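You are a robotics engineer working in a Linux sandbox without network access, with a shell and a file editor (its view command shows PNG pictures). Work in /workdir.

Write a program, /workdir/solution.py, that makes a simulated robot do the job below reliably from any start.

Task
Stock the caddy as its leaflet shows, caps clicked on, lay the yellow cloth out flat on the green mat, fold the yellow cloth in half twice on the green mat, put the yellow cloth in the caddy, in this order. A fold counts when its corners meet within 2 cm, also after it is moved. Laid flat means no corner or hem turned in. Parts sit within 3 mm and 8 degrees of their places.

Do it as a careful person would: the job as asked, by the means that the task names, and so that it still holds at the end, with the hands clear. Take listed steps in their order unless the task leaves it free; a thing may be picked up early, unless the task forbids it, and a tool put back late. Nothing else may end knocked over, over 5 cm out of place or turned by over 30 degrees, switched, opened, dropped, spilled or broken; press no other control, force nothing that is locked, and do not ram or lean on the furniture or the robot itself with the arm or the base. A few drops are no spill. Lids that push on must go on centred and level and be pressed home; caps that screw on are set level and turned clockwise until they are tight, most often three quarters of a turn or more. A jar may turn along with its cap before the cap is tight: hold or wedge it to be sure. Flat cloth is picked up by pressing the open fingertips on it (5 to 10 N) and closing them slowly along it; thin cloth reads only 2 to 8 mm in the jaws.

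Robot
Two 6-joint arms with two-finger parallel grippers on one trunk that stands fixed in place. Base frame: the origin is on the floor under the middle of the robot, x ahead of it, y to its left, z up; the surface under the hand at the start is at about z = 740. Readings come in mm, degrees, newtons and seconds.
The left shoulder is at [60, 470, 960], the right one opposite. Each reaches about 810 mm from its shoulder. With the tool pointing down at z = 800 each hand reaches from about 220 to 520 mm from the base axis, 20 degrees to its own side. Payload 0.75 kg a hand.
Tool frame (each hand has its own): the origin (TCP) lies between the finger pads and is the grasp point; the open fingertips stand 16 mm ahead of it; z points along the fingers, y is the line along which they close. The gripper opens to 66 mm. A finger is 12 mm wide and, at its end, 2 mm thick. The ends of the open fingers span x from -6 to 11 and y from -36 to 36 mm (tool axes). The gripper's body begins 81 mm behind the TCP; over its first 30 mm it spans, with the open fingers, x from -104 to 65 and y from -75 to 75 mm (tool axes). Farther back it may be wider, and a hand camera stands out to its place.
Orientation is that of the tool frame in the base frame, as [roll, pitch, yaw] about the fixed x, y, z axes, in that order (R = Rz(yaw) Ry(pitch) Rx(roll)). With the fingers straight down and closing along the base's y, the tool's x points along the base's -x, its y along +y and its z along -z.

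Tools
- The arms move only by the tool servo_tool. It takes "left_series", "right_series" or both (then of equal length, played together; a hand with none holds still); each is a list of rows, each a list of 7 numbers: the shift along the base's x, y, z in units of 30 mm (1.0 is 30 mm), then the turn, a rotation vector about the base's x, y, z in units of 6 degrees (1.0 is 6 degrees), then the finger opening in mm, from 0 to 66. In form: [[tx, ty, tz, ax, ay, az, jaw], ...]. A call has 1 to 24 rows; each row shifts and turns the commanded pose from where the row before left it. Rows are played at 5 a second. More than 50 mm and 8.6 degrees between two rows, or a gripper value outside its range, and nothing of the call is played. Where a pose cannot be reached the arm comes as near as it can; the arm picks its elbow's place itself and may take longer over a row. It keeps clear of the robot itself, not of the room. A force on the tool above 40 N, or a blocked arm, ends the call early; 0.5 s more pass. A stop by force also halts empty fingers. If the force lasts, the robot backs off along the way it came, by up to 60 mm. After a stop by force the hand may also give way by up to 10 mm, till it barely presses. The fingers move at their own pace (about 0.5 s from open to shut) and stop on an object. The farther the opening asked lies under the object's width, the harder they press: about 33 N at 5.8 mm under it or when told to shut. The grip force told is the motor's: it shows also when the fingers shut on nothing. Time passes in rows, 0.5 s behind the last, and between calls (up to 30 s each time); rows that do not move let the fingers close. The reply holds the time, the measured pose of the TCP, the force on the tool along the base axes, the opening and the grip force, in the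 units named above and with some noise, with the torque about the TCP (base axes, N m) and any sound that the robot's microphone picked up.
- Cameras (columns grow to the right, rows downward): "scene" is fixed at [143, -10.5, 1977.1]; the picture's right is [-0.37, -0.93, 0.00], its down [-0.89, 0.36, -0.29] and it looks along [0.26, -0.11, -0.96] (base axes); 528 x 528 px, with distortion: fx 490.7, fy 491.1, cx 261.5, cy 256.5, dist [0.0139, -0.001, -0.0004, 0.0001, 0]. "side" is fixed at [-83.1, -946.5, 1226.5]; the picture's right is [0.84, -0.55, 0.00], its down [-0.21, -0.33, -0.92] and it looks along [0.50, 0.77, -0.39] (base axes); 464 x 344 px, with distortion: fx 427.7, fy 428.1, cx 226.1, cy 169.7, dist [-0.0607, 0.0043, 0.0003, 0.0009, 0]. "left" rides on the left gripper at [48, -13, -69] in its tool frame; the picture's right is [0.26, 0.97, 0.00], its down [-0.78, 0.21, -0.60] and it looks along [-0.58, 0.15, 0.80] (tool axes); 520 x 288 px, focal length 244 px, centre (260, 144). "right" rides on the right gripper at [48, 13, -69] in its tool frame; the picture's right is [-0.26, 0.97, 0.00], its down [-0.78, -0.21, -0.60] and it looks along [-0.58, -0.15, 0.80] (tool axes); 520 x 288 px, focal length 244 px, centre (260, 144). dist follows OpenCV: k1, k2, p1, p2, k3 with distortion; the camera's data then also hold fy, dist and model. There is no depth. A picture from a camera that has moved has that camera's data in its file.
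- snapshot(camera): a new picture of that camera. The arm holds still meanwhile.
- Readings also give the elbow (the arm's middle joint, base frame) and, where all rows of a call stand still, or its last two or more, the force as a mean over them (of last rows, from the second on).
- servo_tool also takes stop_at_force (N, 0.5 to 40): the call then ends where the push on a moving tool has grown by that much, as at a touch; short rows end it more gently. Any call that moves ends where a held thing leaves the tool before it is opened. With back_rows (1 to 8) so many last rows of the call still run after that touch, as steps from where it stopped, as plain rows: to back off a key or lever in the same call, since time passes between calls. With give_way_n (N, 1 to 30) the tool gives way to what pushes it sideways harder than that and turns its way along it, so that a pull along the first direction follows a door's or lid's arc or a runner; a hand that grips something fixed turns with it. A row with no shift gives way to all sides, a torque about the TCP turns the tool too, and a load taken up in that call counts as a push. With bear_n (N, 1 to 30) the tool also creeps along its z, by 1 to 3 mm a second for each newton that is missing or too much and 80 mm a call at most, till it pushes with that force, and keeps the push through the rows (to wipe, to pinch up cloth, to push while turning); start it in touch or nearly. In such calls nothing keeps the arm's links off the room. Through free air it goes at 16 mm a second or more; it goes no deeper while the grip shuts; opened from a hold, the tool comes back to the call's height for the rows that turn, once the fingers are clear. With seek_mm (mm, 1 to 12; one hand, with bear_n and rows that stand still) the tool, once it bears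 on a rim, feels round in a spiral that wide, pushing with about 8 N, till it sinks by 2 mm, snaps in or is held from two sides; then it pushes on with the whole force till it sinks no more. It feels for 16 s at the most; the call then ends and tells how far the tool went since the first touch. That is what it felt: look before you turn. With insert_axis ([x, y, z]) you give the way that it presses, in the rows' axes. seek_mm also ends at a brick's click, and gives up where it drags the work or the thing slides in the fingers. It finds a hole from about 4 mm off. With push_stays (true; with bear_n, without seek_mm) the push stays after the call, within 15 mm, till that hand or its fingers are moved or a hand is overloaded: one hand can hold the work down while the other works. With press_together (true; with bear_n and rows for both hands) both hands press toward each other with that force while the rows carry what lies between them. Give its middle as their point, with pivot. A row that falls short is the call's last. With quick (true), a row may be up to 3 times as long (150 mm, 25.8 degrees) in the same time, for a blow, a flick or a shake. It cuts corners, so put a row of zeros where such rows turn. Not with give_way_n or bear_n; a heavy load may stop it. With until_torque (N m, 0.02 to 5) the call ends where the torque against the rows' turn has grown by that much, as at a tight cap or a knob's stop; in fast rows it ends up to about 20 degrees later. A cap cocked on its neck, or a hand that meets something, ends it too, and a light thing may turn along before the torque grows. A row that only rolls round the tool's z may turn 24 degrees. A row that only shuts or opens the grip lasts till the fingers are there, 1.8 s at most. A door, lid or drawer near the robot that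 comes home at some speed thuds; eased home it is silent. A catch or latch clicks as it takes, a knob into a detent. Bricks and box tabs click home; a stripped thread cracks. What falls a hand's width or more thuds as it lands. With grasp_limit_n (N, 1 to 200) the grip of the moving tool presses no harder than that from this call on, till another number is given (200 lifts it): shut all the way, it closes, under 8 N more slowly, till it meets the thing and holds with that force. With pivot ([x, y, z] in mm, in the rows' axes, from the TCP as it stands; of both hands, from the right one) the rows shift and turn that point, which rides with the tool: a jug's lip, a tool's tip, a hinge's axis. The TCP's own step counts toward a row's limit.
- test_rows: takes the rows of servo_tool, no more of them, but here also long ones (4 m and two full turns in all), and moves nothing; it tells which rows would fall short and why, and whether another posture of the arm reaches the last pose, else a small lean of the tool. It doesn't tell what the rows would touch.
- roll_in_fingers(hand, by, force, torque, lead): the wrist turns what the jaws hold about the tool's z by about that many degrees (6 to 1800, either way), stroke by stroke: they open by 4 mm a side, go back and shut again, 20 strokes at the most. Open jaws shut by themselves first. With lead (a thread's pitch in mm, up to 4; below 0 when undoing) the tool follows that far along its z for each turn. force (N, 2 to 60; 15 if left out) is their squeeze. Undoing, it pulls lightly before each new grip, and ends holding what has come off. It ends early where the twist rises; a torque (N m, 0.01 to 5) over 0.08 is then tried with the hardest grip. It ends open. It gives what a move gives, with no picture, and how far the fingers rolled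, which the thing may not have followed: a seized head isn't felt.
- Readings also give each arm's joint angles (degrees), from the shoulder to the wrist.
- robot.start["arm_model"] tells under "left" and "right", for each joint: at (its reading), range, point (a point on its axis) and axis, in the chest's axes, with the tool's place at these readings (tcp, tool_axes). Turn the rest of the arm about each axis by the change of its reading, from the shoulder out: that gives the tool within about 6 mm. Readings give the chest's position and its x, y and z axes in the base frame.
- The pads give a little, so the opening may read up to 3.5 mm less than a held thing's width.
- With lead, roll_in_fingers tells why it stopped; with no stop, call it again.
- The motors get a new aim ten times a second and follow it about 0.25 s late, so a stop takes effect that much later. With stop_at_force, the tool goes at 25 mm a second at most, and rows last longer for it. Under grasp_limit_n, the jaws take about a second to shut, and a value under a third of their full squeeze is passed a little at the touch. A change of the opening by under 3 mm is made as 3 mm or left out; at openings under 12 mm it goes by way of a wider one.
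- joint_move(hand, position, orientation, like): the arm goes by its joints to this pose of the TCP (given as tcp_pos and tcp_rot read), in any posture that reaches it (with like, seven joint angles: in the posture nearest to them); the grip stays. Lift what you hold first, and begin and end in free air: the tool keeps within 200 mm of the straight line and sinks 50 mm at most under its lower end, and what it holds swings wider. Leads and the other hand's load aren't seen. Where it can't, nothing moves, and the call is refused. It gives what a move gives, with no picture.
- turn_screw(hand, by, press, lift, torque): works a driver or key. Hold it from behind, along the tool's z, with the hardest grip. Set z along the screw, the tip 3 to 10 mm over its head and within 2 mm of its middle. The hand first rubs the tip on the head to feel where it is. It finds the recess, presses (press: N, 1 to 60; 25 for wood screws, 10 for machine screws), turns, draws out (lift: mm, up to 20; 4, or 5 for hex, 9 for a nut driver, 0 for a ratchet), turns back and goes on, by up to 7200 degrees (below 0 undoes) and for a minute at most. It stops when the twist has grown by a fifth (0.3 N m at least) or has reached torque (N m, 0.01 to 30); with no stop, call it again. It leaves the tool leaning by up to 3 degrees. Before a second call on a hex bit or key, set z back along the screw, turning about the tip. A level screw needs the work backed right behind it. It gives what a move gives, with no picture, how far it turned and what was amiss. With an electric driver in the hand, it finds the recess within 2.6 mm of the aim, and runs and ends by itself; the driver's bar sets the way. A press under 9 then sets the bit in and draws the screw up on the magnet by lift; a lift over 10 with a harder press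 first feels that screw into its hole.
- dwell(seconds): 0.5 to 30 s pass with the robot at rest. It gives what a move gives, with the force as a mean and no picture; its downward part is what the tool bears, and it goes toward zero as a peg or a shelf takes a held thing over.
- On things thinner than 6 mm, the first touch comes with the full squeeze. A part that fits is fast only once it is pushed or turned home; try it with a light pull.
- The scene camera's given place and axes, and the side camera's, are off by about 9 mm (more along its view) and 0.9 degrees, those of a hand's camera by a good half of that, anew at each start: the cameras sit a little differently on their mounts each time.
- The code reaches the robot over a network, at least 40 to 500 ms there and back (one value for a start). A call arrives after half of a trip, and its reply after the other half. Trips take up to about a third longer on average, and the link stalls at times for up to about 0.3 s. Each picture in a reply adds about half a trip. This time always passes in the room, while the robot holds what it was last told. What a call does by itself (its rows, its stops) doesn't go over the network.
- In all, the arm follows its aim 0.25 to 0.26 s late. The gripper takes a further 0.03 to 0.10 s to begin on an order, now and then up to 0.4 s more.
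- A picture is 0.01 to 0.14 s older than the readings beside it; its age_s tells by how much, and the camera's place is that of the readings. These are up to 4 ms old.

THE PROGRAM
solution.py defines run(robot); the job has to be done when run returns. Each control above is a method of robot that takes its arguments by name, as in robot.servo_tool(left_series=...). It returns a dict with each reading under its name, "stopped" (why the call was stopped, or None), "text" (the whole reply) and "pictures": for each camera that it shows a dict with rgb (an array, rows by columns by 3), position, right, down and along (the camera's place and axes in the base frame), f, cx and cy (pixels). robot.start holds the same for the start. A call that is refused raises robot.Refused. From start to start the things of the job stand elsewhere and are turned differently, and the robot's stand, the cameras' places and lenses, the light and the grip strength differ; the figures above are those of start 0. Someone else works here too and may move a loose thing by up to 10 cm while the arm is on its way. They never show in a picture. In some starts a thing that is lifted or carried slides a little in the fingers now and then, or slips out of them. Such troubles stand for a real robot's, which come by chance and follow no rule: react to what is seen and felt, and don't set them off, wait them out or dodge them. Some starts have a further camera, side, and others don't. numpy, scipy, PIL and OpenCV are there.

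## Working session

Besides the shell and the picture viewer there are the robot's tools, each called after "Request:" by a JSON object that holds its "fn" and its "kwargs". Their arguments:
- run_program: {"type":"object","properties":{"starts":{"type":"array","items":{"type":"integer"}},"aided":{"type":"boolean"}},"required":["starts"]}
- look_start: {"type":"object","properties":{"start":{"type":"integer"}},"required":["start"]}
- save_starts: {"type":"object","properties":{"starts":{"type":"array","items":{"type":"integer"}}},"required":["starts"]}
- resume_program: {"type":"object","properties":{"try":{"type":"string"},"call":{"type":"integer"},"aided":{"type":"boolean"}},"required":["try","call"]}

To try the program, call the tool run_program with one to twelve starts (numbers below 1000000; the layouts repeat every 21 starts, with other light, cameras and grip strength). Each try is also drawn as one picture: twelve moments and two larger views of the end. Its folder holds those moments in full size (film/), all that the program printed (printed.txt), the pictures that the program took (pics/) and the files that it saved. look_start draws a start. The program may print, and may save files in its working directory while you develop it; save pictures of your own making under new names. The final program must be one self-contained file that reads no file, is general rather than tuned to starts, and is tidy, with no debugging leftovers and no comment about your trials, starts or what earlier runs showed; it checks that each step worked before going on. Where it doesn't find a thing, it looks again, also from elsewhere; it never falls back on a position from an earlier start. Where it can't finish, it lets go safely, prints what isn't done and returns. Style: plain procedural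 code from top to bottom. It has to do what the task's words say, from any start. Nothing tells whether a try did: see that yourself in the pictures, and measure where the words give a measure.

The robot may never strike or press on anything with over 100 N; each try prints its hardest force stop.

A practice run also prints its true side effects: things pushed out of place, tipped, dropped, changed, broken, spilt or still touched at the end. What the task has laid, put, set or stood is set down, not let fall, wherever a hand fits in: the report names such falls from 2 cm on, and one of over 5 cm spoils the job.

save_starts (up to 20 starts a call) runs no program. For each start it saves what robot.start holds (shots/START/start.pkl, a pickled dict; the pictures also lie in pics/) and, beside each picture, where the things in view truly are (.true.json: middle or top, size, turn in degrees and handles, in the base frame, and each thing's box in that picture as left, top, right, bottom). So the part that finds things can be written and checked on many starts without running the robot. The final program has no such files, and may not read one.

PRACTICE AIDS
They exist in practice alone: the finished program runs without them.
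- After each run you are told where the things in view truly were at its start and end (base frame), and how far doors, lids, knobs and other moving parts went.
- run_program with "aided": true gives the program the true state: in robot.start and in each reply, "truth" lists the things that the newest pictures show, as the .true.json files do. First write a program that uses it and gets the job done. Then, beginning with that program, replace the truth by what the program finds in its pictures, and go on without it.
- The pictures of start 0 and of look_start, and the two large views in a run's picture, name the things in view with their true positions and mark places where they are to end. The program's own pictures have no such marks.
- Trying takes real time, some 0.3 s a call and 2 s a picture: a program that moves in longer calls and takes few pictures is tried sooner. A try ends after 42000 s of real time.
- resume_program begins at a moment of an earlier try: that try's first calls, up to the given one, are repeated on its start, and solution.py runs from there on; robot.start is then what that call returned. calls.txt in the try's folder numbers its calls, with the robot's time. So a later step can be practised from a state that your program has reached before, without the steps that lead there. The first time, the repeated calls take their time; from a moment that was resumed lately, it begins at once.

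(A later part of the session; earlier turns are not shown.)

```bash
cd /workdir && cat src/stock.py
```

```text
# ---------------------------------------------------------------- stocking the caddy

HOLES = {"bottle": (101.5, 69.5), "tube": (101.5, 21.7), "brush": (101.5, -20), "puffer": (101.5, -67.3)}
CLOSES = {"lid": "tube", "cap": "bottle"}
SEAT_HEIGHT = {"bottle": 4, "tube": 4, "brush": 4, "puffer": 4, "lid": 76, "cap": 90}  # of the foot, over the mat
ENTRY_HEIGHT = {"bottle": 26, "tube": 26, "brush": 26, "puffer": 26, "lid": 87, "cap": 110}
GRIP_HEIGHT = {"bottle": 60, "tube": 60, "brush": 62, "puffer": 50, "lid": 10, "cap": 12}
GRIP_FORCE = {"bottle": 25, "tube": 20, "brush": 25, "puffer": 28, "lid": 28, "cap": 28}
SQUEEZED = {"puffer": (31, 72)}  # heights between which the grip changes a part's outline
PAD = np.array([4.0, 0, 8])  # the middle of the pads, in the tool's frame
CARRY_HEIGHT = 122.0
EARLY = 6.5  # a part that stops so far above its seat's mouth hangs lower in the fingers than it looked
PART_VIEWS = {"right": [((380, -430, 1020), 0, -20), ((360, -240, 1020), 20, -22), ((350, -100, 985), 50, -8)],
              "left": [((335, 90, 1010), -45, -22)]}


def seat_of(name):
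    return from_caddy(np.array([*HOLES[CLOSES.get(name, name)], SEAT_HEIGHT[name]], float))


def grip_width(name, across=0):
    if name == "brush":
        return 2 * (section(name, 50)[0] if across else BRUSH_HALF_WIDTH)
    return 2 * section(name, GRIP_HEIGHT[name])[0]


def gripper_pieces(opening):
    """Points all over each finger and each block of the gripper's body, in the tool's frame."""
    fingers = [np.array([[x, side * (opening / 2 + share * min(2 + 0.48 * d, 23)), TIP - d] for d in range(0, 85, 4)
                         for x in np.linspace(max(-0.42 * d, -29), min(10 + 0.27 * d, 27), 3 + d // 10)
                         for share in (0.1, 1)]) for side in (-1, 1)]
    blocks = [(np.linspace(-32, 22, 5), np.linspace(-76, 76, 13), (-68, -97)),
              (np.linspace(35, 66, 3), np.linspace(-5, 28, 3), (-66, -90)),
              (np.linspace(-106, -40, 5), np.linspace(-48, 48, 7), (-92, -135))]
    return fingers + [np.vstack([grid(xs, ys, z) for z in zs]) for xs, ys, zs in blocks]


def clearance(points, but=None):
    """The least distance from these points to the caddy, its leaflet and the parts."""
    local = to_caddy(points)
    outside, inside = np.max(np.abs(local) - CADDY_HIGH, 1), np.min(TRAY_HALF - np.abs(local - TRAY_MIDDLE)[:, :2], 1)
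    gaps = [np.maximum(outside, inside), S["leaflet"] + 0.3 * local[:, 2] - points[:, 0]]
    for name, foot in [*S["feet"].items(), *((name, seat_of(name)) for name in S["seated"])]:
        if name not in (but, CLOSES.get(but)):
            heights, radii, _ = zip(*PROFILES[name])
            z = points[:, 2] - foot[2]
            radius = BRUSH_HALF_WIDTH if name == "brush" else np.interp(z, heights, radii)
            gaps.append(np.maximum(np.linalg.norm((points - foot)[:, :2], axis=1) - radius, z - heights[-1]))
    return np.min(gaps)


def strain(hand, pose):
    """How awkward a pose is for an arm: 0 when easy, over 100 when out of the question."""
    q, span = joints_at(hand, pose), wrist_span(hand, pose)
    return (200 * (not within_limits(hand, q) or span > 594) + max(0, span - 560) / 4 + max(0, 30 - abs(q[4]))
            + max(0, abs(q[3]) - 40) / 4 + max(0, abs(q[5]) - 110) / 4)


def would_reach(hand, poses):
    last, rows = tool_pose(hand), []
    for pose in poses:
        rows.append([*((pose[0] - last[0]) / 30).tolist(), *(turn_vector(pose[1] @ last[1].T) / 6).tolist(), OPEN])
        last = pose
    return not any("fall short" in key for key in call("test_rows", **{hand + "_series": rows}))


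def grip_pose(name, foot, azimuth, lean):
    return pose_with(PAD, foot + GRIP_HEIGHT[name] * UP, tool_frame(azimuth, lean))


def grip_cost(name, foot, azimuth, lean, opening, rise):
    pose = grip_pose(name, foot, azimuth, lean)
    points = np.vstack(gripper_pieces(opening)) @ pose[1].T + pose[0]
    to_heap = np.linalg.norm(points[points[:, 2] < TABLE + 35, None, :2] - S["heap"][:, :2], axis=2)
    return (max(strain("right", pose), strain("right", shifted(pose, rise * UP)))
            + 4 * max(0, 7 - clearance(points, name)) + max(0, 12 - np.min(to_heap, initial=99))
            + abs(wrap(azimuth - radial("right", foot))) / 40)


def plan_grips(name, foot, yaw):
    """Ways to carry a part to its seat, best first: lean, azimuth at the pick, azimuth at the seat, width held."""
    seat, plans = seat_of(name), []
    for lean in (0, 8, 14, 20, 26, 32, 38, 44):
        if name == "brush":
            pairs = [(yaw + k + flip, S["caddy"][2] + k, grip_width(name, k)) for k in (0, 90, -90) for flip in (-180, 0, 180)]
        else:
            azimuth = min(range(-45, 91, 15), key=lambda a: grip_cost(name, seat, a, lean, grip_width(name) + 6, 50))
            pairs = [(a, azimuth, grip_width(name)) for a in radial("right", foot) + np.arange(-90, 91, 15)]
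        plans += [(grip_cost(name, foot, pick, lean, width + 16, CARRY_HEIGHT) + abs(lean - 18) / 6
                   + grip_cost(name, seat, place, lean, width + 6, 50), lean, pick, place, width)
                  for pick, place, width in pairs]
    dbg("plans", [np.round(p, 1).tolist() for p in sorted(plans)[:2]])
    return [plan[1:] for plan in sorted(plans) if plan[0] < 200]


def note_heap(views):
    """Notes where on the mat the crumpled cloth lies."""
    places = grid(np.arange(250, 720, 10), S["caddy"][1] + np.arange(-200, 520, 10), TABLE + 4)
    free = np.array([sample(view["free"], project(view, places), order=0) for view in views])
    cloth = np.array([sample(colour_map(view, "cloth"), project(view, places)) for view in views])
    S["heap"] = places[(cloth * free).sum(0) > 0.75 * free.sum(0) + 0.2]


def note_parts(views):
    feet = {name: find_part(name, views) for name in PROFILES if name not in S["seated"]}
    S["feet"] = {name: foot for name, foot in feet.items() if foot is not None}
    note_heap(views)


def survey(hand, aside=0.0):
    return [look_from(hand, (np.add(place, (0, aside, 0)), tool_frame(azimuth, lean)))
            for place, azimuth, lean in PART_VIEWS[hand]]


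def look_round(attempt):
    """Finds anew the parts that are still on the mat, from other places with each attempt."""
    views = []
    for hand in ("right", "left"):
        views += survey(hand, (40.0, 0.0, -60.0)[attempt % 3])
        swing({hand: PARKED[hand]})
    note_parts(views + [overview()])


def rise(hand, z):
    pose = tool_pose(hand)
    if pose[0][2] < z:
        go(hand, (at(pose[0], z), pose[1]))


def descend(hand, pose, stages):
    """Comes down on a pose in stages, each of which puts right what the last one missed."""
    for height in stages:
        if not go(hand, shifted(pose, height * UP), step=26):
            return False
    return True


def pick_part(name, attempt):
    """Takes a standing part. Returns its pose in the tool's frame and the yaw it is to get, or None."""
    foot = S["feet"][name]
    middle = foot + height_of(name) / 2 * UP
    azimuth, least = radial("right", foot) + (0, 30, -30)[attempt % 3], max(0.38 - 0.04 * attempt, 0.26)
    first = look_from("right", viewpoint("right", middle, azimuth, 5, 200, 890))
    by_colour, score = search_part(name, [first], foot, 15)
    x, fit = max((fit_standing(name, [first], start) for start in (foot, by_colour)), key=lambda found: found[1])
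    dbg("first", name, x, round(score, 2), round(fit, 2))
    if score < 0.25 or fit < least:
        return None
    foot = S["feet"][name] = at(x, TABLE)
    for lean, azimuth, place, width in plan_grips(name, foot, x[2])[:8]:
        grip = grip_pose(name, foot, azimuth, lean)
        above = shifted(grip, (height_of(name) + 32 - GRIP_HEIGHT[name]) * UP)
        high = at(grip[0], max(890, above[0][2])), grip[1]
        if would_reach("right", [high, grip]):
            break
    else:
        return None
    swing({"right": high})
    go("right", above, above)
    second = look("right")
    (x2, fit), yaw = fit_part(name, [second], standing, np.array([8, 8, 10.0]), x, (14, 8, 4, 2.5)), x[2]
    x = fit_part(name, [first, second], standing, np.array([8, 8, 10.0]), x2, (4, 2.5))[0]
    dbg("second", x2, round(fit, 2), x, lean, round(azimuth), place)
    if fit < least:
        return None
    if name == "brush":
        azimuth += x[2] - yaw
    grip = grip_pose(name, at(x, TABLE), azimuth, lean)
    S["jaw"]["right"] = min(width + 16, OPEN)
    if not descend("right", grip, (30, 12, 0)):
        return None
    dbg("off", tool_pose("right")[0] - grip[0])
    still(["right"], [0], grasp_limit_n=GRIP_FORCE[name])
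    dbg("width", reading("right", "gripper_width"), reading("right", "grasp_force"))
    if abs(reading("right", "gripper_width") - width + 1.5) > 7:
        still(["right"], [min(width + 16, OPEN)])
        return None
    p, R = tool_pose("right")
    yaw = x[2] if name == "brush" else azimuth
    held = (at(x, TABLE) - p) @ R * [1, 0, 1], R.T @ turn([0, 0, yaw])
    return held, yaw + place - azimuth - S["caddy"][2]


def tool_for(held, foot, yaw):
    return pose_with(held[0], foot, turn([0, 0, yaw]) @ held[1].T)


def held_pose(held):
    p, R = tool_pose("right")
    return p + R @ held[0], R @ held[1]


def blanked(view, pieces, margin):
    """The view with these convex pieces, each a set of points, left out."""
    hidden = np.zeros(view["free"].shape, np.uint8)
    for points in pieces:
        cv2.fillConvexPoly(hidden, cv2.convexHull(np.clip(project(view, points), -3000, 3000).astype(np.int32)), 1)
    return dict(view, free=view["free"] * (1 - cv2.dilate(hidden, np.ones((2 * margin + 1,) * 2, np.uint8))))


def without(view, poses):
    """The view with these parts, given with their poses, left out."""
    stacks = [rings(name, 20) @ R.T + p for name, (p, R) in poses.items()]
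    return blanked(view, [np.vstack(pair) for stack in stacks for pair in zip(stack, stack[1:])], 3)


def without_gripper(view, hand, margin):
    if view["name"] == hand:
        return view
    p, R = tool_pose(hand)
    return blanked(view, [points @ R.T + p for points in gripper_pieces(reading(hand, "gripper_width"))], margin)


def in_front(view, pose, but=None):
    """The poses of the seated parts that are nearer to the camera than a pose."""
    poses = {name: (seat_of(name), turn([0, 0, S["caddy"][2]])) for name in S["seated"] if name != but}
    distance = np.linalg.norm((pose[0] - view["t"])[:2])
    return {name: other for name, other in poses.items()
            if np.linalg.norm((other[0] - view["t"])[:2]) < distance - 20 or CLOSES.get(name, "") == but}


def hole_rims():
    """Samples of the rims of the rack's empty holes, in the caddy's frame."""
    out = [np.zeros((0, 9))]
    for name in set(HOLES) - set(S["seated"]):
        corners = rings(name)[0] + 0.5 * np.array([towards(a) for a in np.arange(0, 360, 7.5)])
        if name == "brush":
            corners = np.array([[7.5, 13.5, 0], [-7.5, 13.5, 0], [-7.5, -13.5, 0], [7.5, -13.5, 0]])
        corners = corners[::2 if name != "brush" else 1] + at(HOLES[name], RACK_HIGH[2])
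        out += [line_samples(a, b, np.cross(unit(b - a), UP), 2.5) for a, b in zip(corners, np.roll(corners, -1, 0))]
    return np.vstack(out)


def sunk(pose):
    """The heights on a part that the rack hides."""
    return -1, TABLE + RACK_HIGH[2] + 2 - pose[0][2]


def rack_edges(view, radius):
    """Edges of the caddy, of its empty holes and of the parts that stand in it, all placed in the room."""
    upright = turn([0, 0, S["caddy"][2]])
    seated = {name: (seat_of(name), upright) for name in S["seated"]}
    bare = without(view, seated)
    points, pixels, normals = caddy_edges(bare, radius)
    edges = [(from_caddy(points), pixels, normals)]
    rims = hole_rims()
    rims = np.c_[from_caddy(rims[:, :3]), rims[:, 3:6] @ upright.T, rims[:, 6:] @ upright.T]
    if len(rims):
        pixels, normals, found = find_edges(bare, np.minimum(brightness(view), 90), rims, radius, 5)
        edges.append((rims[found, :3], pixels[found], normals[found]))
    for name, pose in seated.items():
        points, pixels, normals = part_edges(without(view, in_front(view, pose, name)), name, pose, radius,
                                             sunk(pose))[0]
        edges.append((points @ upright.T + pose[0], pixels, normals))
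    return [np.vstack(column) for column in zip(*edges)]


def sight(name, held):
    """Sees the held part and the rack with both hands' cameras, and notes if the caddy has crept.

    Returns how the part lies in the fingers; the same with the arm's own error added, to steer by; and how much of the
    part's outline agrees."""
    still(["right"], [0])
    views, (p, R) = [look(hand) for hand in HANDS], tool_pose("right")
    grip = held[0] + held[1][:, 2] * GRIP_HEIGHT[name]

    def in_tool(x):
        turned = turn([x[15], x[16], 0]) @ held[1] @ turn([0, 0, x[17]])
        return grip + x[12:15] - turned[:, 2] * GRIP_HEIGHT[name], turned

    def scene(x):
        fitted = [dict(view, R=view["R"] @ turn(y[:3]), t=view["t"] + y[3:] - at(x[18:], 0))
                  for view, y in zip(views, (x[:6], x[6:12]))]
        swivel = fitted[1]["R"] @ views[1]["R"].T
        foot, axes = in_tool(x)
        return fitted, (fitted[1]["t"] + swivel @ (p + R @ foot - views[1]["t"]), swivel @ R @ axes)

    def errors(x):
        fitted, (foot, axes) = scene(x)
        return (np.concatenate([edge_errors(view, *edges) for view, edges in zip(fitted, rack)]),
                np.concatenate([edge_errors(view, e[0] @ axes.T + foot, *e[1:]) for view, (e, _) in zip(fitted, part)]))

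    start = x = np.r_[S.get("drift", np.zeros(12)), np.zeros(8)]
    drift = 1.0 if "drift" in S else 3.0
    spread = np.r_[[0.3] * 3, [2 * drift] * 3, [0.2] * 3, [drift] * 3, 2, 0.7, 3, 1.5, 4, 2.5, 1, 1]
    for radius in (10, 6, 4, 2.5, 2.5):
        fitted, pose = scene(x)
        rack = [rack_edges(without(without_gripper(view, "right", 4), {name: pose}), radius) for view in fitted]
        part = [part_edges(without(without_gripper(view, "right", 0), in_front(view, pose)), name, pose, radius, hidden)
                for view, hidden in zip(fitted, (sunk(pose), SQUEEZED.get(name, sunk(pose))))]
        x = least_squares(lambda x: np.r_[0.5 * softened(np.concatenate(errors(x)), radius / 4), (x - start) / spread],
                          x, x_scale=spread, max_nfev=8).x
    fit = (np.abs(errors(x)[1]) < 1.3).sum() / max(sum(count for _, count in part), 25)
    S["drift"], S["caddy"] = x[:12] * np.repeat([0, 1, 0, 1], 3), S["caddy"] + at(x[18:], 0)
    foot, axes = scene(np.r_[x[:18], 0, 0])[1]
    dbg("sight", x, round(fit, 2), [len(e[0]) for e in rack], [len(e[0][0]) for e in part], name,
        "EST", foot + axes[:, 2] * height_of(name) / 2 - seat_of(name) - height_of(name) / 2 * UP, round(tilt(axes)), "TRUE", true_off(name))
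    return in_tool(x), ((foot - p) @ R, R.T @ axes), fit


def tilt(axes):
    return np.degrees(np.arccos(min(axes[2, 2], 1.0)))


def caddy_agreement(view):
    """The share of the caddy's visible outline that is found where the caddy is thought to be."""
    view = without(without_gripper(view, "right", 5), {name: standing([*seat_of(name)[:2], 0]) for name in S["seated"]})
    fitted, edges = fitted_to_caddy(view, (8, 4, 2.5), (0.4, 0.4, 0.4, 3, 3, 3))
    outline = from_caddy(box_outline(CADDY_LOW, CADDY_HIGH, to_caddy(view["t"]), 6)[:, :3])
    moved = np.linalg.norm(fitted["t"] - view["t"])
    share = len(edges[0]) / max(sample(view["free"], project(fitted, outline), order=0).sum(), 20)
    dbg("caddy agrees", round(share, 2), round(moved, 1))
    return share if moved < 9 else 0


def find_caddy(hand):
    """Finds the caddy anew after it has been moved."""
    middle = from_caddy(np.zeros(3))
    views = [without_gripper(look_from(hand, viewpoint(hand, middle, radial(hand, middle) + azimuth, 10, 450)), "right", 5)
             for azimuth in (-15, 5)]
    caddy = max((search_caddy(view, S["caddy"], 120) for view in views), key=lambda found: found[1])[0]
    for radius in (12, 8, 4, 2.5):
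        edges = [caddy_edges(view, radius, caddy) for view in views]
        caddy = least_squares(lambda x: softened(np.concatenate(
            [edge_errors(view, from_caddy(e[0], x), *e[1:]) for view, e in zip(views, edges)] + [0.01 * (x - caddy)]),
            radius / 4), caddy).x
    dbg("caddy", S["caddy"], "->", caddy)
    S["caddy"] = caddy


def watch(name):
    """Brings the left hand's camera to bear on a part's seat, making sure of the caddy's place."""
    for attempt in range(2):
        target = at(seat_of(name), TABLE + 0.5 * ENTRY_HEIGHT[name] + 20)
        view = look_from("left", viewpoint("left", target, radial("left", target) + 7, 24, 320, 920))
        if attempt or caddy_agreement(view) > 0.4:
            return
        find_caddy("left")


def mouth_of(name):
    """The mouth of a part's seat, and axes there: outwards from the shoulder, leftwards and up."""
    mouth = at(seat_of(name), TABLE + ENTRY_HEIGHT[name])
    return mouth, turn([0, 0, radial("right", mouth)])


def off_mouth(name, steer):
    mouth, axes = mouth_of(name)
    dbg("   at", (held_pose(steer)[0] - mouth) @ axes, reading("right", "contact_force"), S["sounds"])
    return (held_pose(steer)[0] - mouth) @ axes


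def lead_foot(name, steer, *offsets, step=9):
    """Shifts the tool so that the held part's foot passes through these offsets from the mouth of its seat."""
    now, axes = off_mouth(name, steer), mouth_of(name)[1]
    go("right", *[shifted(tool_pose("right"), axes @ (offset - now)) for offset in np.array(offsets)], step=step, rest=1)
    return off_mouth(name, steer)


def upright_at(name, held, yaw, offset):
    mouth, axes = mouth_of(name)
    return tool_for(held, mouth + axes @ offset, yaw + S["caddy"][2])


def insert(name, steer, yaw):
    """Lowers the part into its seat until it bears there. False if it has met the rim instead.

    A part for the rack lands a little short and slides outwards until it sinks in; a cap comes straight down."""
    depth, short = ENTRY_HEIGHT[name] - SEAT_HEIGHT[name], 0 if name in CLOSES else -2.5
    S["sounds"] = ""
    lead_foot(name, steer, (short - 2, -1, 6))
    for _ in range(3):
        off = lead_foot(name, steer, (short, 0, 2))
        if off[2] > EARLY:
            return False
        if abs(off[0] - short) < 1.6 and abs(off[1]) < 0.7:
            break
    off = lead_foot(name, steer, (short, 0, -2), (short / 2, 0, -3.5), (0, 0, -5))
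    if off[2] > -3:
        off = lead_foot(name, steer, (0, -1.5, -3), (0, 1.5, -3), (0, 0, -3.5))
    if off[2] > -3:
        return False
    for height in (-0.6 * depth, -depth, -depth):
        if off[2] > 2 - depth:
            go("right", upright_at(name, steer, yaw, (0, 0, height)), step=9, rest=1)
            off = off_mouth(name, steer)
    if name in CLOSES and off[2] > 5 - depth:
        off = lead_foot(name, steer, *[(*(4 * towards(a)[:2]), off[2]) for a in range(0, 361, 60)], (0, 0, off[2] - 2))
    return off[2] < (6 if name in CLOSES else 10) - depth and press(["right"], 4)


def press_until_snap(pose):
    """Bears down harder and harder until something snaps, or the tool sinks well below a pose. True if it has snapped."""
    for force in (12, 19, 26, 32):
        if "snap" not in S["sounds"] and tool_pose("right")[0][2] > pose[0][2] - 4:
            press(["right"], force)
            dbg("   press", force, tool_pose("right")[0] - pose[0], reading("right", "contact_force"), S["sounds"], true_off(S["name"]))
    press(["right"], 0)
    return "snap" in S["sounds"]


def click_on(name, held):
    """Presses home a cap or lid that sits on its neck: as it is held, and if it slides in the grip, with the fingertips.

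    True if it has snapped on; otherwise it is taken again."""
    grip = tool_pose("right")
    on_top = pose_with(np.array([9, 0, TIP]), held_pose(held)[0] + (height_of(name) - 4) * UP, grip[1])
    S["name"] = name  # dev
    if press_until_snap(grip):
        return True
    release(name)
    still(["right"], [0])
    if descend("right", on_top, (22, 5)) and press_until_snap(on_top):
        return True
    go("right", shifted(tool_pose("right"), 25 * UP))
    still(["right"], [grip_width(name) + 16])
    descend("right", grip, (22, 0))
    still(["right"], [0], grasp_limit_n=GRIP_FORCE[name])
    return False


def is_seated(name, steer):
    foot, axes = held_pose(steer)
    off = foot - seat_of(name)
    return np.linalg.norm(off[:2]) < 5.5 and off[2] < 11 and tilt(axes) < 8


def seat_part(name, held, yaw):
    """Brings the held part over its seat and sets it in. Returns how it lies in the fingers, and True if it is in."""
    go("right", upright_at(name, held, yaw, (-45, -20, CARRY_HEIGHT - ENTRY_HEIGHT[name])), step=30)
    watch(name)
    steer, aims = held, [(0, 0), (0, 0), (0, -2), (0, 2), (2, 0), (-2, 0), (1, -3.5), (1, 3.5)]
    for attempt in range(11):
        if reading("right", "gripper_width") < 4 or not aims:
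            break
        off = off_mouth(name, steer)
        if off[2] < 10:
            lead_foot(name, steer, (*off[:2], 20), step=20)
            watch(name)
        go("right", *[upright_at(name, steer, yaw, offset) for offset in ((-26, -12, 26), (-10, -5, 13))], step=20)
        held, steer, fit = sight(name, held)
        if fit < 0.35 - 0.01 * attempt or off_mouth(name, steer)[2] < 6 or tilt(held_pose(steer)[1]) > 3.5 + attempt / 3:
            continue
        aim = mouth_of(name)[1] @ at(aims.pop(0), 0) @ tool_pose("right")[1]
        if not insert(name, (steer[0] - aim, steer[1]), yaw):
            if off_mouth(name, steer)[2] > EARLY:
                held = held[0] - EARLY * held[1][:, 2], held[1]
            continue
        if name in CLOSES:
            seated = click_on(name, held)
        else:
            press(["right"], 0)
            held, steer, fit = sight(name, held)
            seated = fit > 0.3 and is_seated(name, steer)
        if seated:
            return held, True
    return held, False


def carry_height(held):
    go("right", shifted(tool_pose("right"), (TABLE + CARRY_HEIGHT - held_pose(held)[0][2]) * UP), step=30)


def release(name):
    still(["right"], [min(max(reading("right", "gripper_width"), grip_width(name)) + 12, OPEN)])
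    go("right", shifted(tool_pose("right"), (height_of(name) - GRIP_HEIGHT[name] + 35) * UP), step=20)


def set_part(name, held, yaw):
    """Carries the held part to its seat and sets it in. If it will not go in, it is stood back where it was."""
    foot, axes = held_pose(held)
    S["feet"].pop(name)
    carry_height(held)
    held, seated = seat_part(name, held, yaw)
    if seated:
        release(name)
        S["seated"].append(name)
    elif reading("right", "gripper_width") > 4:
        swing({"left": PARKED["left"]})
        carry_height(held)
        pose = tool_for(held, at(foot, TABLE), heading(axes[:, 0]))
        descend("right", pose, (CARRY_HEIGHT, 30, 10, 0))
        release(name)
    return seated


def stock(name):
    for attempt in range(6):
        rise("right", 890)
        if attempt or name not in S["feet"]:
            look_round(attempt)
        got = name in S["feet"] and pick_part(name, attempt)
        done = got and set_part(name, *got)
        swing({"left": PARKED["left"]})
        if done:
            return
    raise Stuck(f"the {name} could not be put in its place")
```

```bash
cd /workdir && cat cr.py; python3 cr.py 062 84 102 98 85 | cut -c1-230
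```

```text
# compact spread history with measures
import sys,re
for st in sys.argv[2:]:
    f=re.sub(r'\n(?!\[\d+ \d+s\])',' ',open(f'/workdir/runs/{sys.argv[1]}_start{st}/dbg.txt').read())
    print('== start',st); line=''
    for l in f.split('\n'):
        m=re.match(r'\[(\d+) (\d+)s\] (.*)',l)
        if not m: continue
        t=m[3].strip()
        k=re.match(r'(see \d+|FOLD\d|END) (\[\[.*\]\]) ([\d.]+) ([\d.]+)',t)
        if k:
            if line: print(line)
            c=eval(k[2]); import numpy as np; c=np.array(c)
            if k[1].startswith('see') and float(k[3])>0.8:
                mid=c.mean(0); c=c[np.argsort(np.arctan2(c[:,1]-mid[1],c[:,0]-mid[0]))]
            line=f'{m[1]} {m[2]}s {k[1].replace("see ","s")} {k[3]} z{"/".join(str(z-740) for z in c[:,2])}'
        elif not line: continue
        elif t.startswith('area') and not t.startswith('area 0 '):
            v=re.findall(r'-?[\d.]+',t); v=[float(x) for x in v]
            line+=f' a{v[0]}'+(f' fl{v[1]:.0f} sd{min(v[2:6]):.0f} tp{v[6]:.0f} g{"/".join("%d"%x for x in v[7:11])}' if v[0]>0.8 else '')
        elif t.startswith('lay'): line+=' LAY'+t[3:].replace(' -1.0','<').replace(' 1.0','>')
        elif t.startswith('iron'): line+=' iron'+t.split()[1][0]+t.split()[2]
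        elif t.startswith('rub'): line+=' rub'
        elif t.startswith('slid') and 'rub' not in line: line+=' smooth'
        elif t.startswith('pinch '): line+=' '+' '.join(a[0].upper()+b for a,b in re.findall(r"'(left|right)', array\(\[.*?\]\), ([\d.]+)",t))
        elif t.startswith('fold') : line+=' '+t
        elif t.startswith('lag'): line+=' '+t
        elif t.startswith('STOP') and 'held thing' not in t: line+=' STOP'
        elif t.startswith('lost') and t.split()[-1]!='0': line+=' '+t
    print(line)
== start 84
236 305s s0 0.22 z1/24/28/1 a0.27 L4.8
255 344s s1 0.31 z3/28/1/1 a0.32 L3.0 R2.0 LAY< same
292 394s s2 0.34 z30/1/10/4 a0.33 L4.4 R2.5 LAY< same
317 435s s3 0.49 z9/1/14/3 a0.49 L2.5 R2.9 LAY> same
340 473s s4 0.81 z1/13/2/1 a0.84 fl13 sd236 tp229 g12/13/11/9 smooth
352 491s s5 0.94 z1/10/3/1 a0.98 fl7 sd279 tp274 g4/7/5/7 smooth
364 510s s6 0.95 z1/10/6/1 a1.0 fl8 sd289 tp281 g3/3/8/6 ironl8 ironl0
381 540s s7 0.96 z1/11/4/1 a1.0 fl6 sd286 tp283 g2/3/4/5 ironl0
392 559s s8 0.95 z1/11/3/1 a0.98 fl6 sd282 tp279 g4/2/4/6 smooth
404 577s s9 0.97 z1/11/4/1 a1.01 fl4 sd291 tp285 g3/3/3/4 L2.5 R2.6 LAY< same
428 617s s10 0.95 z1/9/4/1 a0.98 fl5 sd282 tp281 g5/5/8/3 smooth
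440 636s s11 0.98 z2/10/4/1 a1.02 fl6 sd293 tp291 g3/2/4/3 ironl0
451 654s s12 0.99 z2/10/4/1 a1.02 fl4 sd291 tp287 g2/4/3/3 L3.8 R2.6
472 688s FOLD1 0.52 z1/1/12/7 fold: AGAIN
477 695s s0 0.52 z1/1/12/7 a0.53 L2.3 R2.5 LAY< same
501 735s s1 0.55 z1/2/11/6 a0.56 L2.5 R2.6 LAY> same
524 773s s2 0.88 z2/1/1/1 a0.91 fl14 sd250 tp257 g6/9/13/4 smooth
536 791s s3 0.96 z1/2/3/1 a0.99 fl7 sd267 tp273 g5/6/13/5 smooth
548 810s s4 0.94 z1/7/1/1 a0.97 fl15 sd268 tp277 g6/4/14/3 smooth
560 828s s5 0.99 z1/5/3/1 a1.01 fl7 sd282 tp287 g3/1/6/4 ironl3 ironl0
577 858s s6 0.98 z1/4/1/1 a1.02 fl6 sd288 tp290 g3/3/5/5 L2.5 R2.6
598 891s FOLD1 0.53 z1/8/1/2 fold: AGAIN
603 898s s0 0.53 z1/8/1/2 a0.55 L13.0 R2.5 fold: dropped [2.0, 2.5] STOP STOP STOP STOP
629 942s s1 0.51 z1/1/1/4 a0.52 L2.1 R10.1 LAY> same
656 985s s2 0.77 z1/1/1/1 a0.79 L2.5 R2.5 LAY< same
680 1024s s3 0.91 z1/1/1/1 a0.95 fl12 sd266 tp264 g7/4/4/13 smooth
692 1042s s4 0.97 z1/4/1/1 a1.01 fl10 sd289 tp279 g5/2/3/13 rub
704 1059s s5 0.98 z1/4/1/1 a1.01 fl13 sd283 tp280 g4/2/2/14 rub
716 1077s s6 0.98 z1/4/1/1 a1.01 fl7 sd282 tp279 g8/2/1/7 smooth
728 1095s s7 0.97 z1/4/1/1 a1.02 fl6 sd289 tp287 g6/1/3/6 ironr0 ironl0
745 1124s s8 0.97 z1/4/1/1 a1.02 fl5 sd290 tp287 g4/1/3/5 L2.5 R2.6
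766 1157s FOLD1 0.5 z7/5/1/12 L3.0
792 1190s FOLD2 0.27 z9/13/15/10 R9.6
817 1227s FOLD2 0.27 z7/8/11/7 lag [24  5] fold: AGAIN
827 1243s s0 0.27 z7/8/11/7 a0.32 R4.2 STOP
849 1287s s1 0.21 z1/1/7/11 a0.2 L7.9
868 1326s s2 0.3 z2/6/1/2 a0.3 L4.5 R2.6 LAY< same
892 1365s s3 0.43 z2/2/1/1 a0.43 L2.5 R1.8 LAY> same
915 1410s s4 0.9 z1/1/1/15 a0.94 fl13 sd275 tp261 g17/14/11/11 smooth
927 1426s s5 0.99 z0/1/1/17 a1.03 fl10 sd292 tp282 g5/11/6/10 rub
939 1444s s6 0.98 z0/1/1/17 a1.02 fl16 sd292 tp273 g5/17/7/11 rub
951 1463s s7 0.98 z0/1/1/17 a1.02 fl10 sd292 tp285 g3/5/7/10
954 1467s END 0.98 z0/17/1/1
== start 102
319 501s s0 0.24 z1/9/1/19 a0.24 L6.1
338 543s s1 0.34 z3/30/1/1 a0.34 L5.3 R0.0 R2.3 LAY> same
370 623s s2 0.52 z4/1/1/2 a0.52 L2.5 R3.0 LAY< same
393 677s s3 0.74 z5/1/1/1 a0.76 smooth
405 700s s4 0.84 z1/1/5/2 a0.86 fl21 sd244 tp255 g20/21/8/5 L2.3 R2.5 LAY< same
428 747s s5 0.85 z1/1/1/4 a0.87 fl14 sd256 tp251 g24/8/5/17 smooth
440 770s s6 0.94 z2/4/2/6 a0.97 fl11 sd285 tp279 g5/5/4/12 rub
452 792s s7 0.95 z2/4/2/4 a0.98 fl8 sd285 tp284 g8/4/5/8 ironr0 ironl0
469 828s s8 0.95 z2/4/2/4 a0.98 fl6 sd284 tp284 g7/3/4/6 ironr0 ironl0
486 863s s9 0.96 z1/4/2/4 a0.98 fl6 sd283 tp285 g5/1/4/7 smooth
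498 886s s10 0.97 z2/4/2/5 a1.0 fl6 sd290 tp287 g3/3/5/5 L2.7 R2.5 LAY> same
521 934s s11 0.94 z2/1/1/6 a0.96 fl7 sd277 tp275 g3/6/10/6 smooth
533 956s s12 0.98 z2/5/1/4 a1.01 fl6 sd292 tp287 g5/6/5/5 ironr13 ironl0
550 990s s13 0.98 z2/1/1/4 a1.01 fl6 sd289 tp284 g4/6/4/3 L4.8 R2.5
571 1035s FOLD1 0.5 z1/2/5/1 fold: AGAIN
576 1044s s0 0.5 z1/2/5/1 a0.51 L2.5 R2.5 LAY> same
598 1092s s1 0.84 z1/1/1/4 a0.87 fl86 sd151 tp236 g7/87/21/8 L2.7 R2.7 LAY< same
621 1139s s2 0.87 z1/13/8/1 a0.9 fl9 sd242 tp246 g19/7/2/4 smooth
633 1162s s3 0.98 z2/15/7/1 a1.01 fl5 sd291 tp289 g5/6/3/3 ironr26 ironl0
650 1198s s4 0.98 z2/6/7/1 a1.02 fl5 sd292 tp289 g4/4/3/2 L2.7 R2.7
671 1245s FOLD1 0.51 z1/6/7/1 L2.3
697 1288s FOLD2 0.26 z2/2/7/9 R3.2
722 1334s FOLD2 0.27 z7/5/10/12 lag [37  9] fold: AGAIN
732 1354s s0 0.27 z7/5/10/12 a0.32 R3.2 STOP
754 1403s s1 0.21 z1/9/1/1 a0.21 L6.7
773 1449s s2 0.2 z1/5/2/1 a0.18 L14.4
792 1493s s3 0.21 z1/16/3/1 a0.21
795 1497s END 0.21 z1/16/3/1
== start 98
244 359s s0 0.26 z1/14/1/3 a0.28 L11.4
263 405s s1 0.32 z31/24/1/1 a0.33 L3.1 R3.9 LAY< same
289 456s s2 0.31 z1/28/3/16 a0.31 L5.2 R11.2 LAY< same
312 499s s3 0.35 z1/24/1/6 a0.36 L2.3 R2.3 LAY> same
339 548s s4 0.86 z1/1/4/2 a0.88 fl21 sd219 tp238 g9/21/9/5 smooth
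351 568s s5 0.98 z1/1/4/2 a1.02 fl5 sd290 tp283 g3/8/2/3 ironr20 ironl0
368 601s s6 0.99 z1/1/4/1 a1.01 fl5 sd287 tp279 g3/8/3/3 ironr20 ironl0
385 632s s7 0.98 z1/1/4/2 a1.01 fl4 sd284 tp279 g3/5/2/3 smooth
397 653s s8 1.0 z1/1/5/1 a1.02 fl4 sd295 tp293 g2/3/2/4 L2.6 R2.6 LAY< same
420 696s s9 0.96 z1/1/6/3 a1.0 fl6 sd288 tp283 g2/6/2/4 ironr19 ironl0
437 729s s10 0.96 z1/1/6/1 a1.0 fl5 sd285 tp283 g3/6/2/2 L2.6 R2.6
458 767s FOLD1 0.5 z1/1/4/9 L3.9
484 807s FOLD2 0.27 z1/31/3/3 fold: AGAIN
489 815s s0 0.27 z1/31/3/3 a0.26 L2.6
508 855s s1 0.34 z1/1/10/21 a0.33 L3.6 R0.0 R2.3 LAY> same
540 914s s2 0.6 z1/7/1/3 a0.62 L2.6 R2.6 LAY< same
563 955s s3 0.88 z13/1/1/1 a0.9 fl16 sd264 tp257 g13/10/17/9 smooth
575 976s s4 0.98 z13/1/1/1 a1.0 fl13 sd291 tp273 g6/4/18/3 rub
587 996s s5 0.98 z13/1/1/1 a1.0 fl10 sd291 tp278 g7/4/12/3 rub
599 1016s s6 0.98 z13/1/1/1 a1.0 fl7 sd290 tp285 g8/5/6/3 ironr0 ironl6 ironl0
622 1064s s7 0.99 z7/1/1/1 a1.01 fl8 sd289 tp277 g5/5/10/3 ironl5 ironl0
639 1100s s8 0.99 z7/1/1/1 a1.01 fl9 sd291 tp276 g4/6/11/3 L11.2 R2.6 LAY< over asked over
661 1142s s9 0.82 z3/1/1/5 a0.85 fl12 sd233 tp224 g10/13/9/4 smooth
673 1163s s10 0.85 z3/1/1/5 a0.88 fl8 sd251 tp241 g8/6/2/5 L2.6 R2.6 LAY> same
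696 1205s s11 0.82 z1/1/1/6 a0.85 fl6 sd240 tp243 g3/8/7/6 smooth
708 1225s s12 0.95 z1/1/16/6 a0.99 fl9 sd281 tp279 g3/6/10/5 smooth
720 1246s s13 0.93 z1/1/16/6 a0.97 fl20 sd284 tp271 g3/11/15/5 rub
732 1266s s14 0.94 z1/1/9/6 a0.97 fl18 sd281 tp275 g3/11/15/5 smooth
744 1286s s15 1.0 z1/1/12/6 a1.04 fl5 sd296 tp287 g2/6/4/5 ironr16 ironl0
761 1317s s16 1.0 z1/1/12/6 a1.03 fl6 sd296 tp290 g2/6/3/4 L2.6 R2.6
782 1355s FOLD1 0.51 z1/1/17/3 L3.1
808 1394s FOLD2 0.26 z26/1/7/17 R10.9
833 1434s FOLD2 0.27 z14/5/11/19 lag [21  3] fold: AGAIN
843 1453s s0 0.27 z14/5/11/19 a0.33
846 1457s END 0.27 z14/5/11/19
== start 85
232 299s s0 0.27 z1/9/1/1 a0.28 L3.5
251 333s s1 0.26 z1/19/19/1 a0.27 L16.3 R2.4 LAY< same
274 373s s2 0.42 z3/43/1/1 a0.44 L0.7 R1.8 L9.2 LAY> same STOP
308 431s s3 0.9 z3/3/1/1 a0.92 fl13 sd263 tp261 g3/17/19/4 smooth
320 449s s4 1.0 z1/1/2/1 a1.02 fl13 sd292 tp276 g3/13/5/5 rub
332 468s s5 1.0 z1/1/2/1 a1.02 fl8 sd293 tp279 g3/10/5/4 ironr19 ironl0
349 498s s6 1.0 z1/1/2/1 a1.02 fl12 sd292 tp277 g4/14/5/4 L2.6 R2.6 LAY> over asked over
370 533s s7 0.89 z10/7/6/1 a0.92 fl11 sd262 tp256 g12/6/1/2 smooth
382 550s s8 0.91 z9/5/5/1 a0.93 fl6 sd264 tp263 g5/6/1/4 smooth
394 569s s9 0.9 z9/5/5/1 a0.93 fl6 sd264 tp260 g7/4/2/2 smooth
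406 587s s10 0.9 z10/4/5/1 a0.93 fl5 sd266 tp261 g5/4/2/2 L2.6 R2.6 LAY< same
429 623s s11 0.91 z9/1/1/2 a0.94 fl8 sd267 tp265 g20/8/3/2 smooth
441 642s s12 0.98 z11/1/1/2 a1.01 fl9 sd293 tp283 g11/6/2/1 rub
453 660s s13 0.98 z12/1/1/2 a1.02 fl8 sd292 tp290 g8/4/2/2 ironr0 ironl0
470 690s s14 0.99 z11/1/1/2 a1.02 fl7 sd292 tp290 g7/4/2/3 L2.6 R2.6
491 723s FOLD1 0.51 z5/2/1/1 L3.1
517 756s FOLD2 0.27 z4/2/1/14 R4.8
542 792s FOLD2 0.27 z8/7/5/18 lag [19  2] fold: AGAIN
552 808s s0 0.27 z8/7/5/18 a0.3 R4.0 STOP
574 849s s1 0.22 z1/1/2/9 a0.22 L11.4
593 888s s2 0.24 z1/1/1/2 a0.26 L4.2 R4.6 LAY< same
619 929s s3 0.59 z1/15/1/12 a0.61 L2.6 R2.4 LAY> same
643 967s s4 0.85 z11/7/4/1 a0.87 fl35 sd206 tp239 g2/13/36/9 L2.4 R2.6 LAY< same
666 1006s s5 0.93 z1/12/1/1 a0.97 fl13 sd282 tp268 g1/3/4/14 smooth
678 1025s s6 0.98 z1/14/1/1 a1.02 fl13 sd292 tp279 g3/5/3/15 rub
690 1043s s7 0.98 z1/14/1/1 a1.03 fl12 sd294 tp281 g1/4/1/13 rub
702 1061s s8 0.99 z1/14/1/1 a1.03 fl13 sd292 tp280 g2/4/2/15 ironl0
713 1080s s9 0.98 z1/14/1/1 a1.02 fl13 sd292 tp281 g1/4/1/15 L2.6 R2.9 LAY< over asked over
734 1116s s10 0.84 z12/2/10/5 a0.88 fl8 sd251 tp240 g9/2/7/4 smooth
746 1135s s11 0.87 z12/2/10/5 a0.89 fl7 sd253 tp243 g8/3/5/4 smooth
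758 1153s s12 0.89 z11/2/10/9 a0.91 fl6 sd249 tp249 g7/3/7/3 smooth
770 1172s s13 0.88 z11/2/10/8 a0.91 fl6 sd251 tp251 g6/2/6/6 L2.6 R2.4 LAY> same
792 1210s s14 0.91 z1/1/12/1 a0.94 fl11 sd264 tp265 g12/11/12/4 smooth
804 1227s s15 0.99 z1/2/12/1 a1.02 fl6 sd294 tp286 g7/3/6/4 ironr0 ironl4 ironl0
827 1270s s16 0.99 z1/2/9/1 a1.03 fl4 sd293 tp287 g5/3/5/2 L2.6 R2.6
848 1304s FOLD1 0.49 z1/7/7/12 lost 97 L1.8 fold: back
869 1337s FOLD1 0.49 z1/6/7/13 L2.4
895 1371s FOLD2 0.26 z1/18/12/12 R10.8
920 1406s FOLD2 0.26 z5/13/16/14 lag [28  4] fold: AGAIN
930 1423s s0 0.26 z5/13/16/14 a0.32 R8.8 STOP
952 1463s s1 0.44 z5/1/5/16 a0.46
955 1467s END 0.44 z5/1/5/16
```

```bash
cd /workdir && python3 t98.py 062 | cut -c1-230; python3 t92.py 062 | cut -c1-200
```

```text
062_start101 F1 5,-19 -26,-2 AGAIN
062_start101 F1 -4,-4 0,0 w2.6 |@814 -4,-5 -5,15 -13,8 z2/11/16/21 D20/24[-6 -11 -11 -171 ] bite9.1 w4.9 |@839 -5,1 -4,12 -11,7 z6/14/15/19 D13/18[-9 -7 -13 -14 ] lag [9 9]
062_start102 F1 13,-15 2,-10 AGAIN
062_start102 F1 22,-14 2,-14 w2.3 |@697 23,-15 17,0 14,-34 z2/2/7/9 D36/37[-8 -10 -6 -171 ] bite5.8 w3.2 |@722 21,-19 13,-9 8,-36 z7/5/10/12 D36/37[-8 -7 -10 -14 ] lag [37  9] AGAIN
062_start84  F1 8,-19 -14,-14 AGAIN
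062_start84  F1 36,-14 5,-12 AGAIN
062_start84  F1 16,-1 2,-5 w3.0 |@792 17,-1 12,16 6,-1 z10/9/13/15 D20/20[-6 -11 -1 -168 ] bite3.5 w9.6 |@817 5,-3 4,8 1,-13 z7/7/8/11 D21/21[-7 -9 -10 -14 ] lag [24  5] AGAIN
062_start85  F1 1,-1 2,-3 w3.1 |@517 1,-1 0,5 -11,-4 z1/2/4/14 D14/17[-4 -16 -9 -164 ] bite5. w4.8 |@542 0,0 0,3 -9,-5 z5/7/8/18 D12/16[-7 -5 -11 -14 ] lag [19  2] AGAIN
062_start85  F1 -4,-9 3,2 w2.4 |@895 -4,-9 3,1 -52,-62 z1/12/12/18 D83/83[-5 -14 -8 -160 ] bite0. w10.8 |@920 -3,-5 3,2 4,-19 z5/14/16/13 D21/21[-9 -11 -9 -14 ] lag [28  4] AGAIN
062_start87  F1 -1,3 3,6 w5.7 |@591 -1,4 -2,10 -1,7 z1/3/3/6 D10/10[-5 -14 -8 -165 ] bite6.9 w5.5 |@616 1,3 3,1 5,-5 z6/8/9/15 D8/11[-6 -9 -9 -14 ] lag [10  2]
062_start89  F1 0,15 35,14 AGAIN
062_start89  F1 -7,-2 -2,3 w4.4 |@937 -6,0 3,5 4,2 z1/8/13/14 D10/13[-6 -13 -9 -163 ] bite6.4 w4.4 |@962 -3,5 4,3 6,0 z5/12/18/17 D10/13[-4 -10 -11 -14 ] lag [6 3]
062_start93  F1 -1,-4 0,-3 w3.9 |@443 1,-3 1,6 -9,-1 z1/5/15/24 D12/24[-3 -13 -7 -169 ] bite6.6 w4.7 |@471 0,0 3,0 0,-8 z5/10/18/16 D8/13[-4 -10 -13 -14 ] lag [12  3]
062_start95  F1 5,0 0,1 w3.1 |@468 4,2 -5,22 -7,13 z1/3/4/6 D22/22[-6 -11 -8 -172 ] bite6.8 w4.0 |@493 1,3 -5,14 -7,7 z5/6/8/11 D14/15[-8 -10 -17 -14 ] lag [0 8]
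062_start96  F1 2,-6 3,-1 w4.7 |@568 1,-3 -1,12 1,5 z1/3/6/7 D15/15[-5 -13 -9 -172 ] bite5.3 w5.2 |@593 -1,1 -3,8 -3,1 z5/8/9/11 D8/9[-9 -10 -13 -14 ] lag [9 3]
062_start97  F1 1,-9 1,3 w8.4 |@464 1,-5 0,6 0,0 z1/9/7/14 D11/13[-5 -12 -9 -167 ] bite5.7 w5.2 |@489 -1,-1 -3,6 -3,-1 z5/14/12/18 D7/13[-9 -11 -15 -14 ] lag [11  1]
062_start98  F1 0,-2 2,-2 w3.9 |@484 0,-1 -2,12 -37,-60 z1/3/3/31 D80/84[1 -9 -9 -173 ] AGAIN
062_start98  F1 10,12 0,1 w3.1 |@808 14,12 16,19 14,5 z1/7/17/26 D24/29[-1 -11 -8 -165 ] bite6. w10.9 |@833 -1,2 1,4 7,-11 z5/11/19/14 D16/16[-8 -12 -7 -14 ] lag [21  3] AGAIN
062_start101  614 mid [427.  30.] yaw  -9  -6 w  3.2 2.6 pinch F-N  -6   7 | F-N: L [  4. -14.] R [ 0. -5.] z [1. 7. 1. 9.][ 2. 10.  3.  1.] y 119  [-2. -8. -8. -9.]
062_start101  788 mid [457.   1.] yaw  -3  -3 w  2.6 2.6 pinch F-N  -3   1 | F-N: L [-4. -4.] R [0. 0.] z [1. 8. 1. 7.][ 1. 11.  3.  1.] y 116  [ -4. -10.  -5.  -8.]
062_start102  571 mid [421. -15.] yaw  -2  -0 w  4.8 2.5 pinch F-N  -0   5 | F-N: L [ 13. -15.] R [  2. -10.] z [4. 1. 1. 2.][1. 2. 5. 1.] y 127  [  4.  -3. -12.  -2.]
062_start102  671 mid [467. -17.] yaw  -0   1 w  2.7 2.7 pinch F-N  -2  -4 | F-N: L [ 22. -14.] R [  2. -14.] z [1. 7. 6. 2.][1. 6. 7. 1.] y 128  [-1. -2. -6. -4.]
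062_start84   472 mid [454. -26.] yaw  -1   0 w  3.8 2.6 pinch F-N  -3  -3 | F-N: L [  8. -19.] R [-14. -14.] z [ 1.  4. 10.  2.][ 1.  7. 12.  1.] y 108  [-0. -7. -7.  8.]
062_start84   598 mid [404. -25.] yaw   2   3 w  2.5 2.6 pinch F-N  -2   2 | F-N: L [ 36. -14.] R [  5. -12.] z [1. 1. 4. 1.][2. 1. 8. 1.] y 112  [-1. -5.  6. -3.]
062_start84   766 mid [410. -18.] yaw   1   3 w  2.5 2.6 pinch F-N  -7   2 | F-N: L [16. -1.] R [ 2. -5.] z [1. 1. 4. 1.][12.  7.  5.  1.] y 116  [ -5.  -5. -12.  -6.]
062_start85   491 mid [446.  21.] yaw  -1   0 w  2.6 2.6 pinch F-N  -1   4 | F-N: L [ 1. -1.] R [ 2. -3.] z [ 2.  1.  1. 11.][1. 2. 5. 1.] y 111  [ -4. -11.  -4.  -9.]
062_start85   848 mid [406.  22.] yaw  -6  -5 w  2.6 2.6 pinch F-N  -4   2 | F-N: L [-4. -9.] R [2. 2.] z [1. 9. 2. 1.][ 1. 12.  7.  7.] y 109  [-5. -9. -7. -6.]
062_start87   565 mid [504.  28.] yaw  -3  -4 w  2.5 2.5 pinch F-N  -3   4 | F-N: L [-1.  3.] R [3. 6.] z [1. 6. 2. 3.][3. 5. 3. 1.] y 135  [-6. -9. -6. -9.]
062_start89   562 mid [470.  -0.] yaw   3   4 w  2.6 2.6 pinch F-N  10  19 | F-N: L [ 0. 15.] R [35. 14.] z [ 1.  1.  4. 10.][3. 1. 1. 1.] y 124  [-2. -1.  9. -6.]
062_start89   911 mid [436.  14.] yaw   1   0 w  2.6 2.6 pinch F-N   2  -2 | F-N: L [-7. -2.] R [-2.  3.] z [ 8. 11.  1.  3.][ 1. 14.  3.  1.] y 122  [ -5.  -2. -10.  -8.]
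062_start93   417 mid [422.  30.] yaw   5   6 w  2.3 2.3 pinch F-N  -1   4 | F-N: L [-1. -4.] R [ 0. -3.] z [5. 9. 2. 1.][ 1. 12.  6.  1.] y 119  [-5. -8. -6. -7.]
062_start95   442 mid [448. 118.] yaw  -4  -5 w  2.5 2.5 pinch F-N  -4  -0 | F-N: L [5. 0.] R [0. 1.] z [1. 1. 3. 1.][1. 3. 5. 3.] y 122  [-6. -9. -7. -7.]
062_start96   542 mid [409.  26.] yaw   1   2 w  2.5 2.5 pinch F-N  -2  -5 | F-N: L [ 2. -6.] R [ 3. -1.] z [1. 1. 1. 1.][1. 4. 2. 1.] y 115  [-6. -8. -7. -6.]
062_start97   438 mid [450.  26.] yaw  -0   0 w  2.6 2.6 pinch F-N  -5  -1 | F-N: L [ 1. -9.] R [1. 3.] z [1. 9. 7. 2.][ 1. 11.  8.  1.] y 114  [ -6.  -7.  -7. -10.]
062_start98   458 mid [420.  26.] yaw  -1   0 w  2.6 2.6 pinch F-N  11   7 | F-N: L [ 0. -2.] R [ 2. -2.] z [1. 6. 1. 1.][1. 9. 4. 1.] y 117  [ -6.  -7.  -7. -10.]
062_start98   782 mid [415.  38.] yaw   3   3 w  2.6 2.6 pinch F-N   5   5 | F-N: L [10. 12.] R [0. 1.] z [ 6. 12.  1.  1.][ 1. 17.  3.  1.] y 114  [ -5.  -9.  -5. -13.]
```

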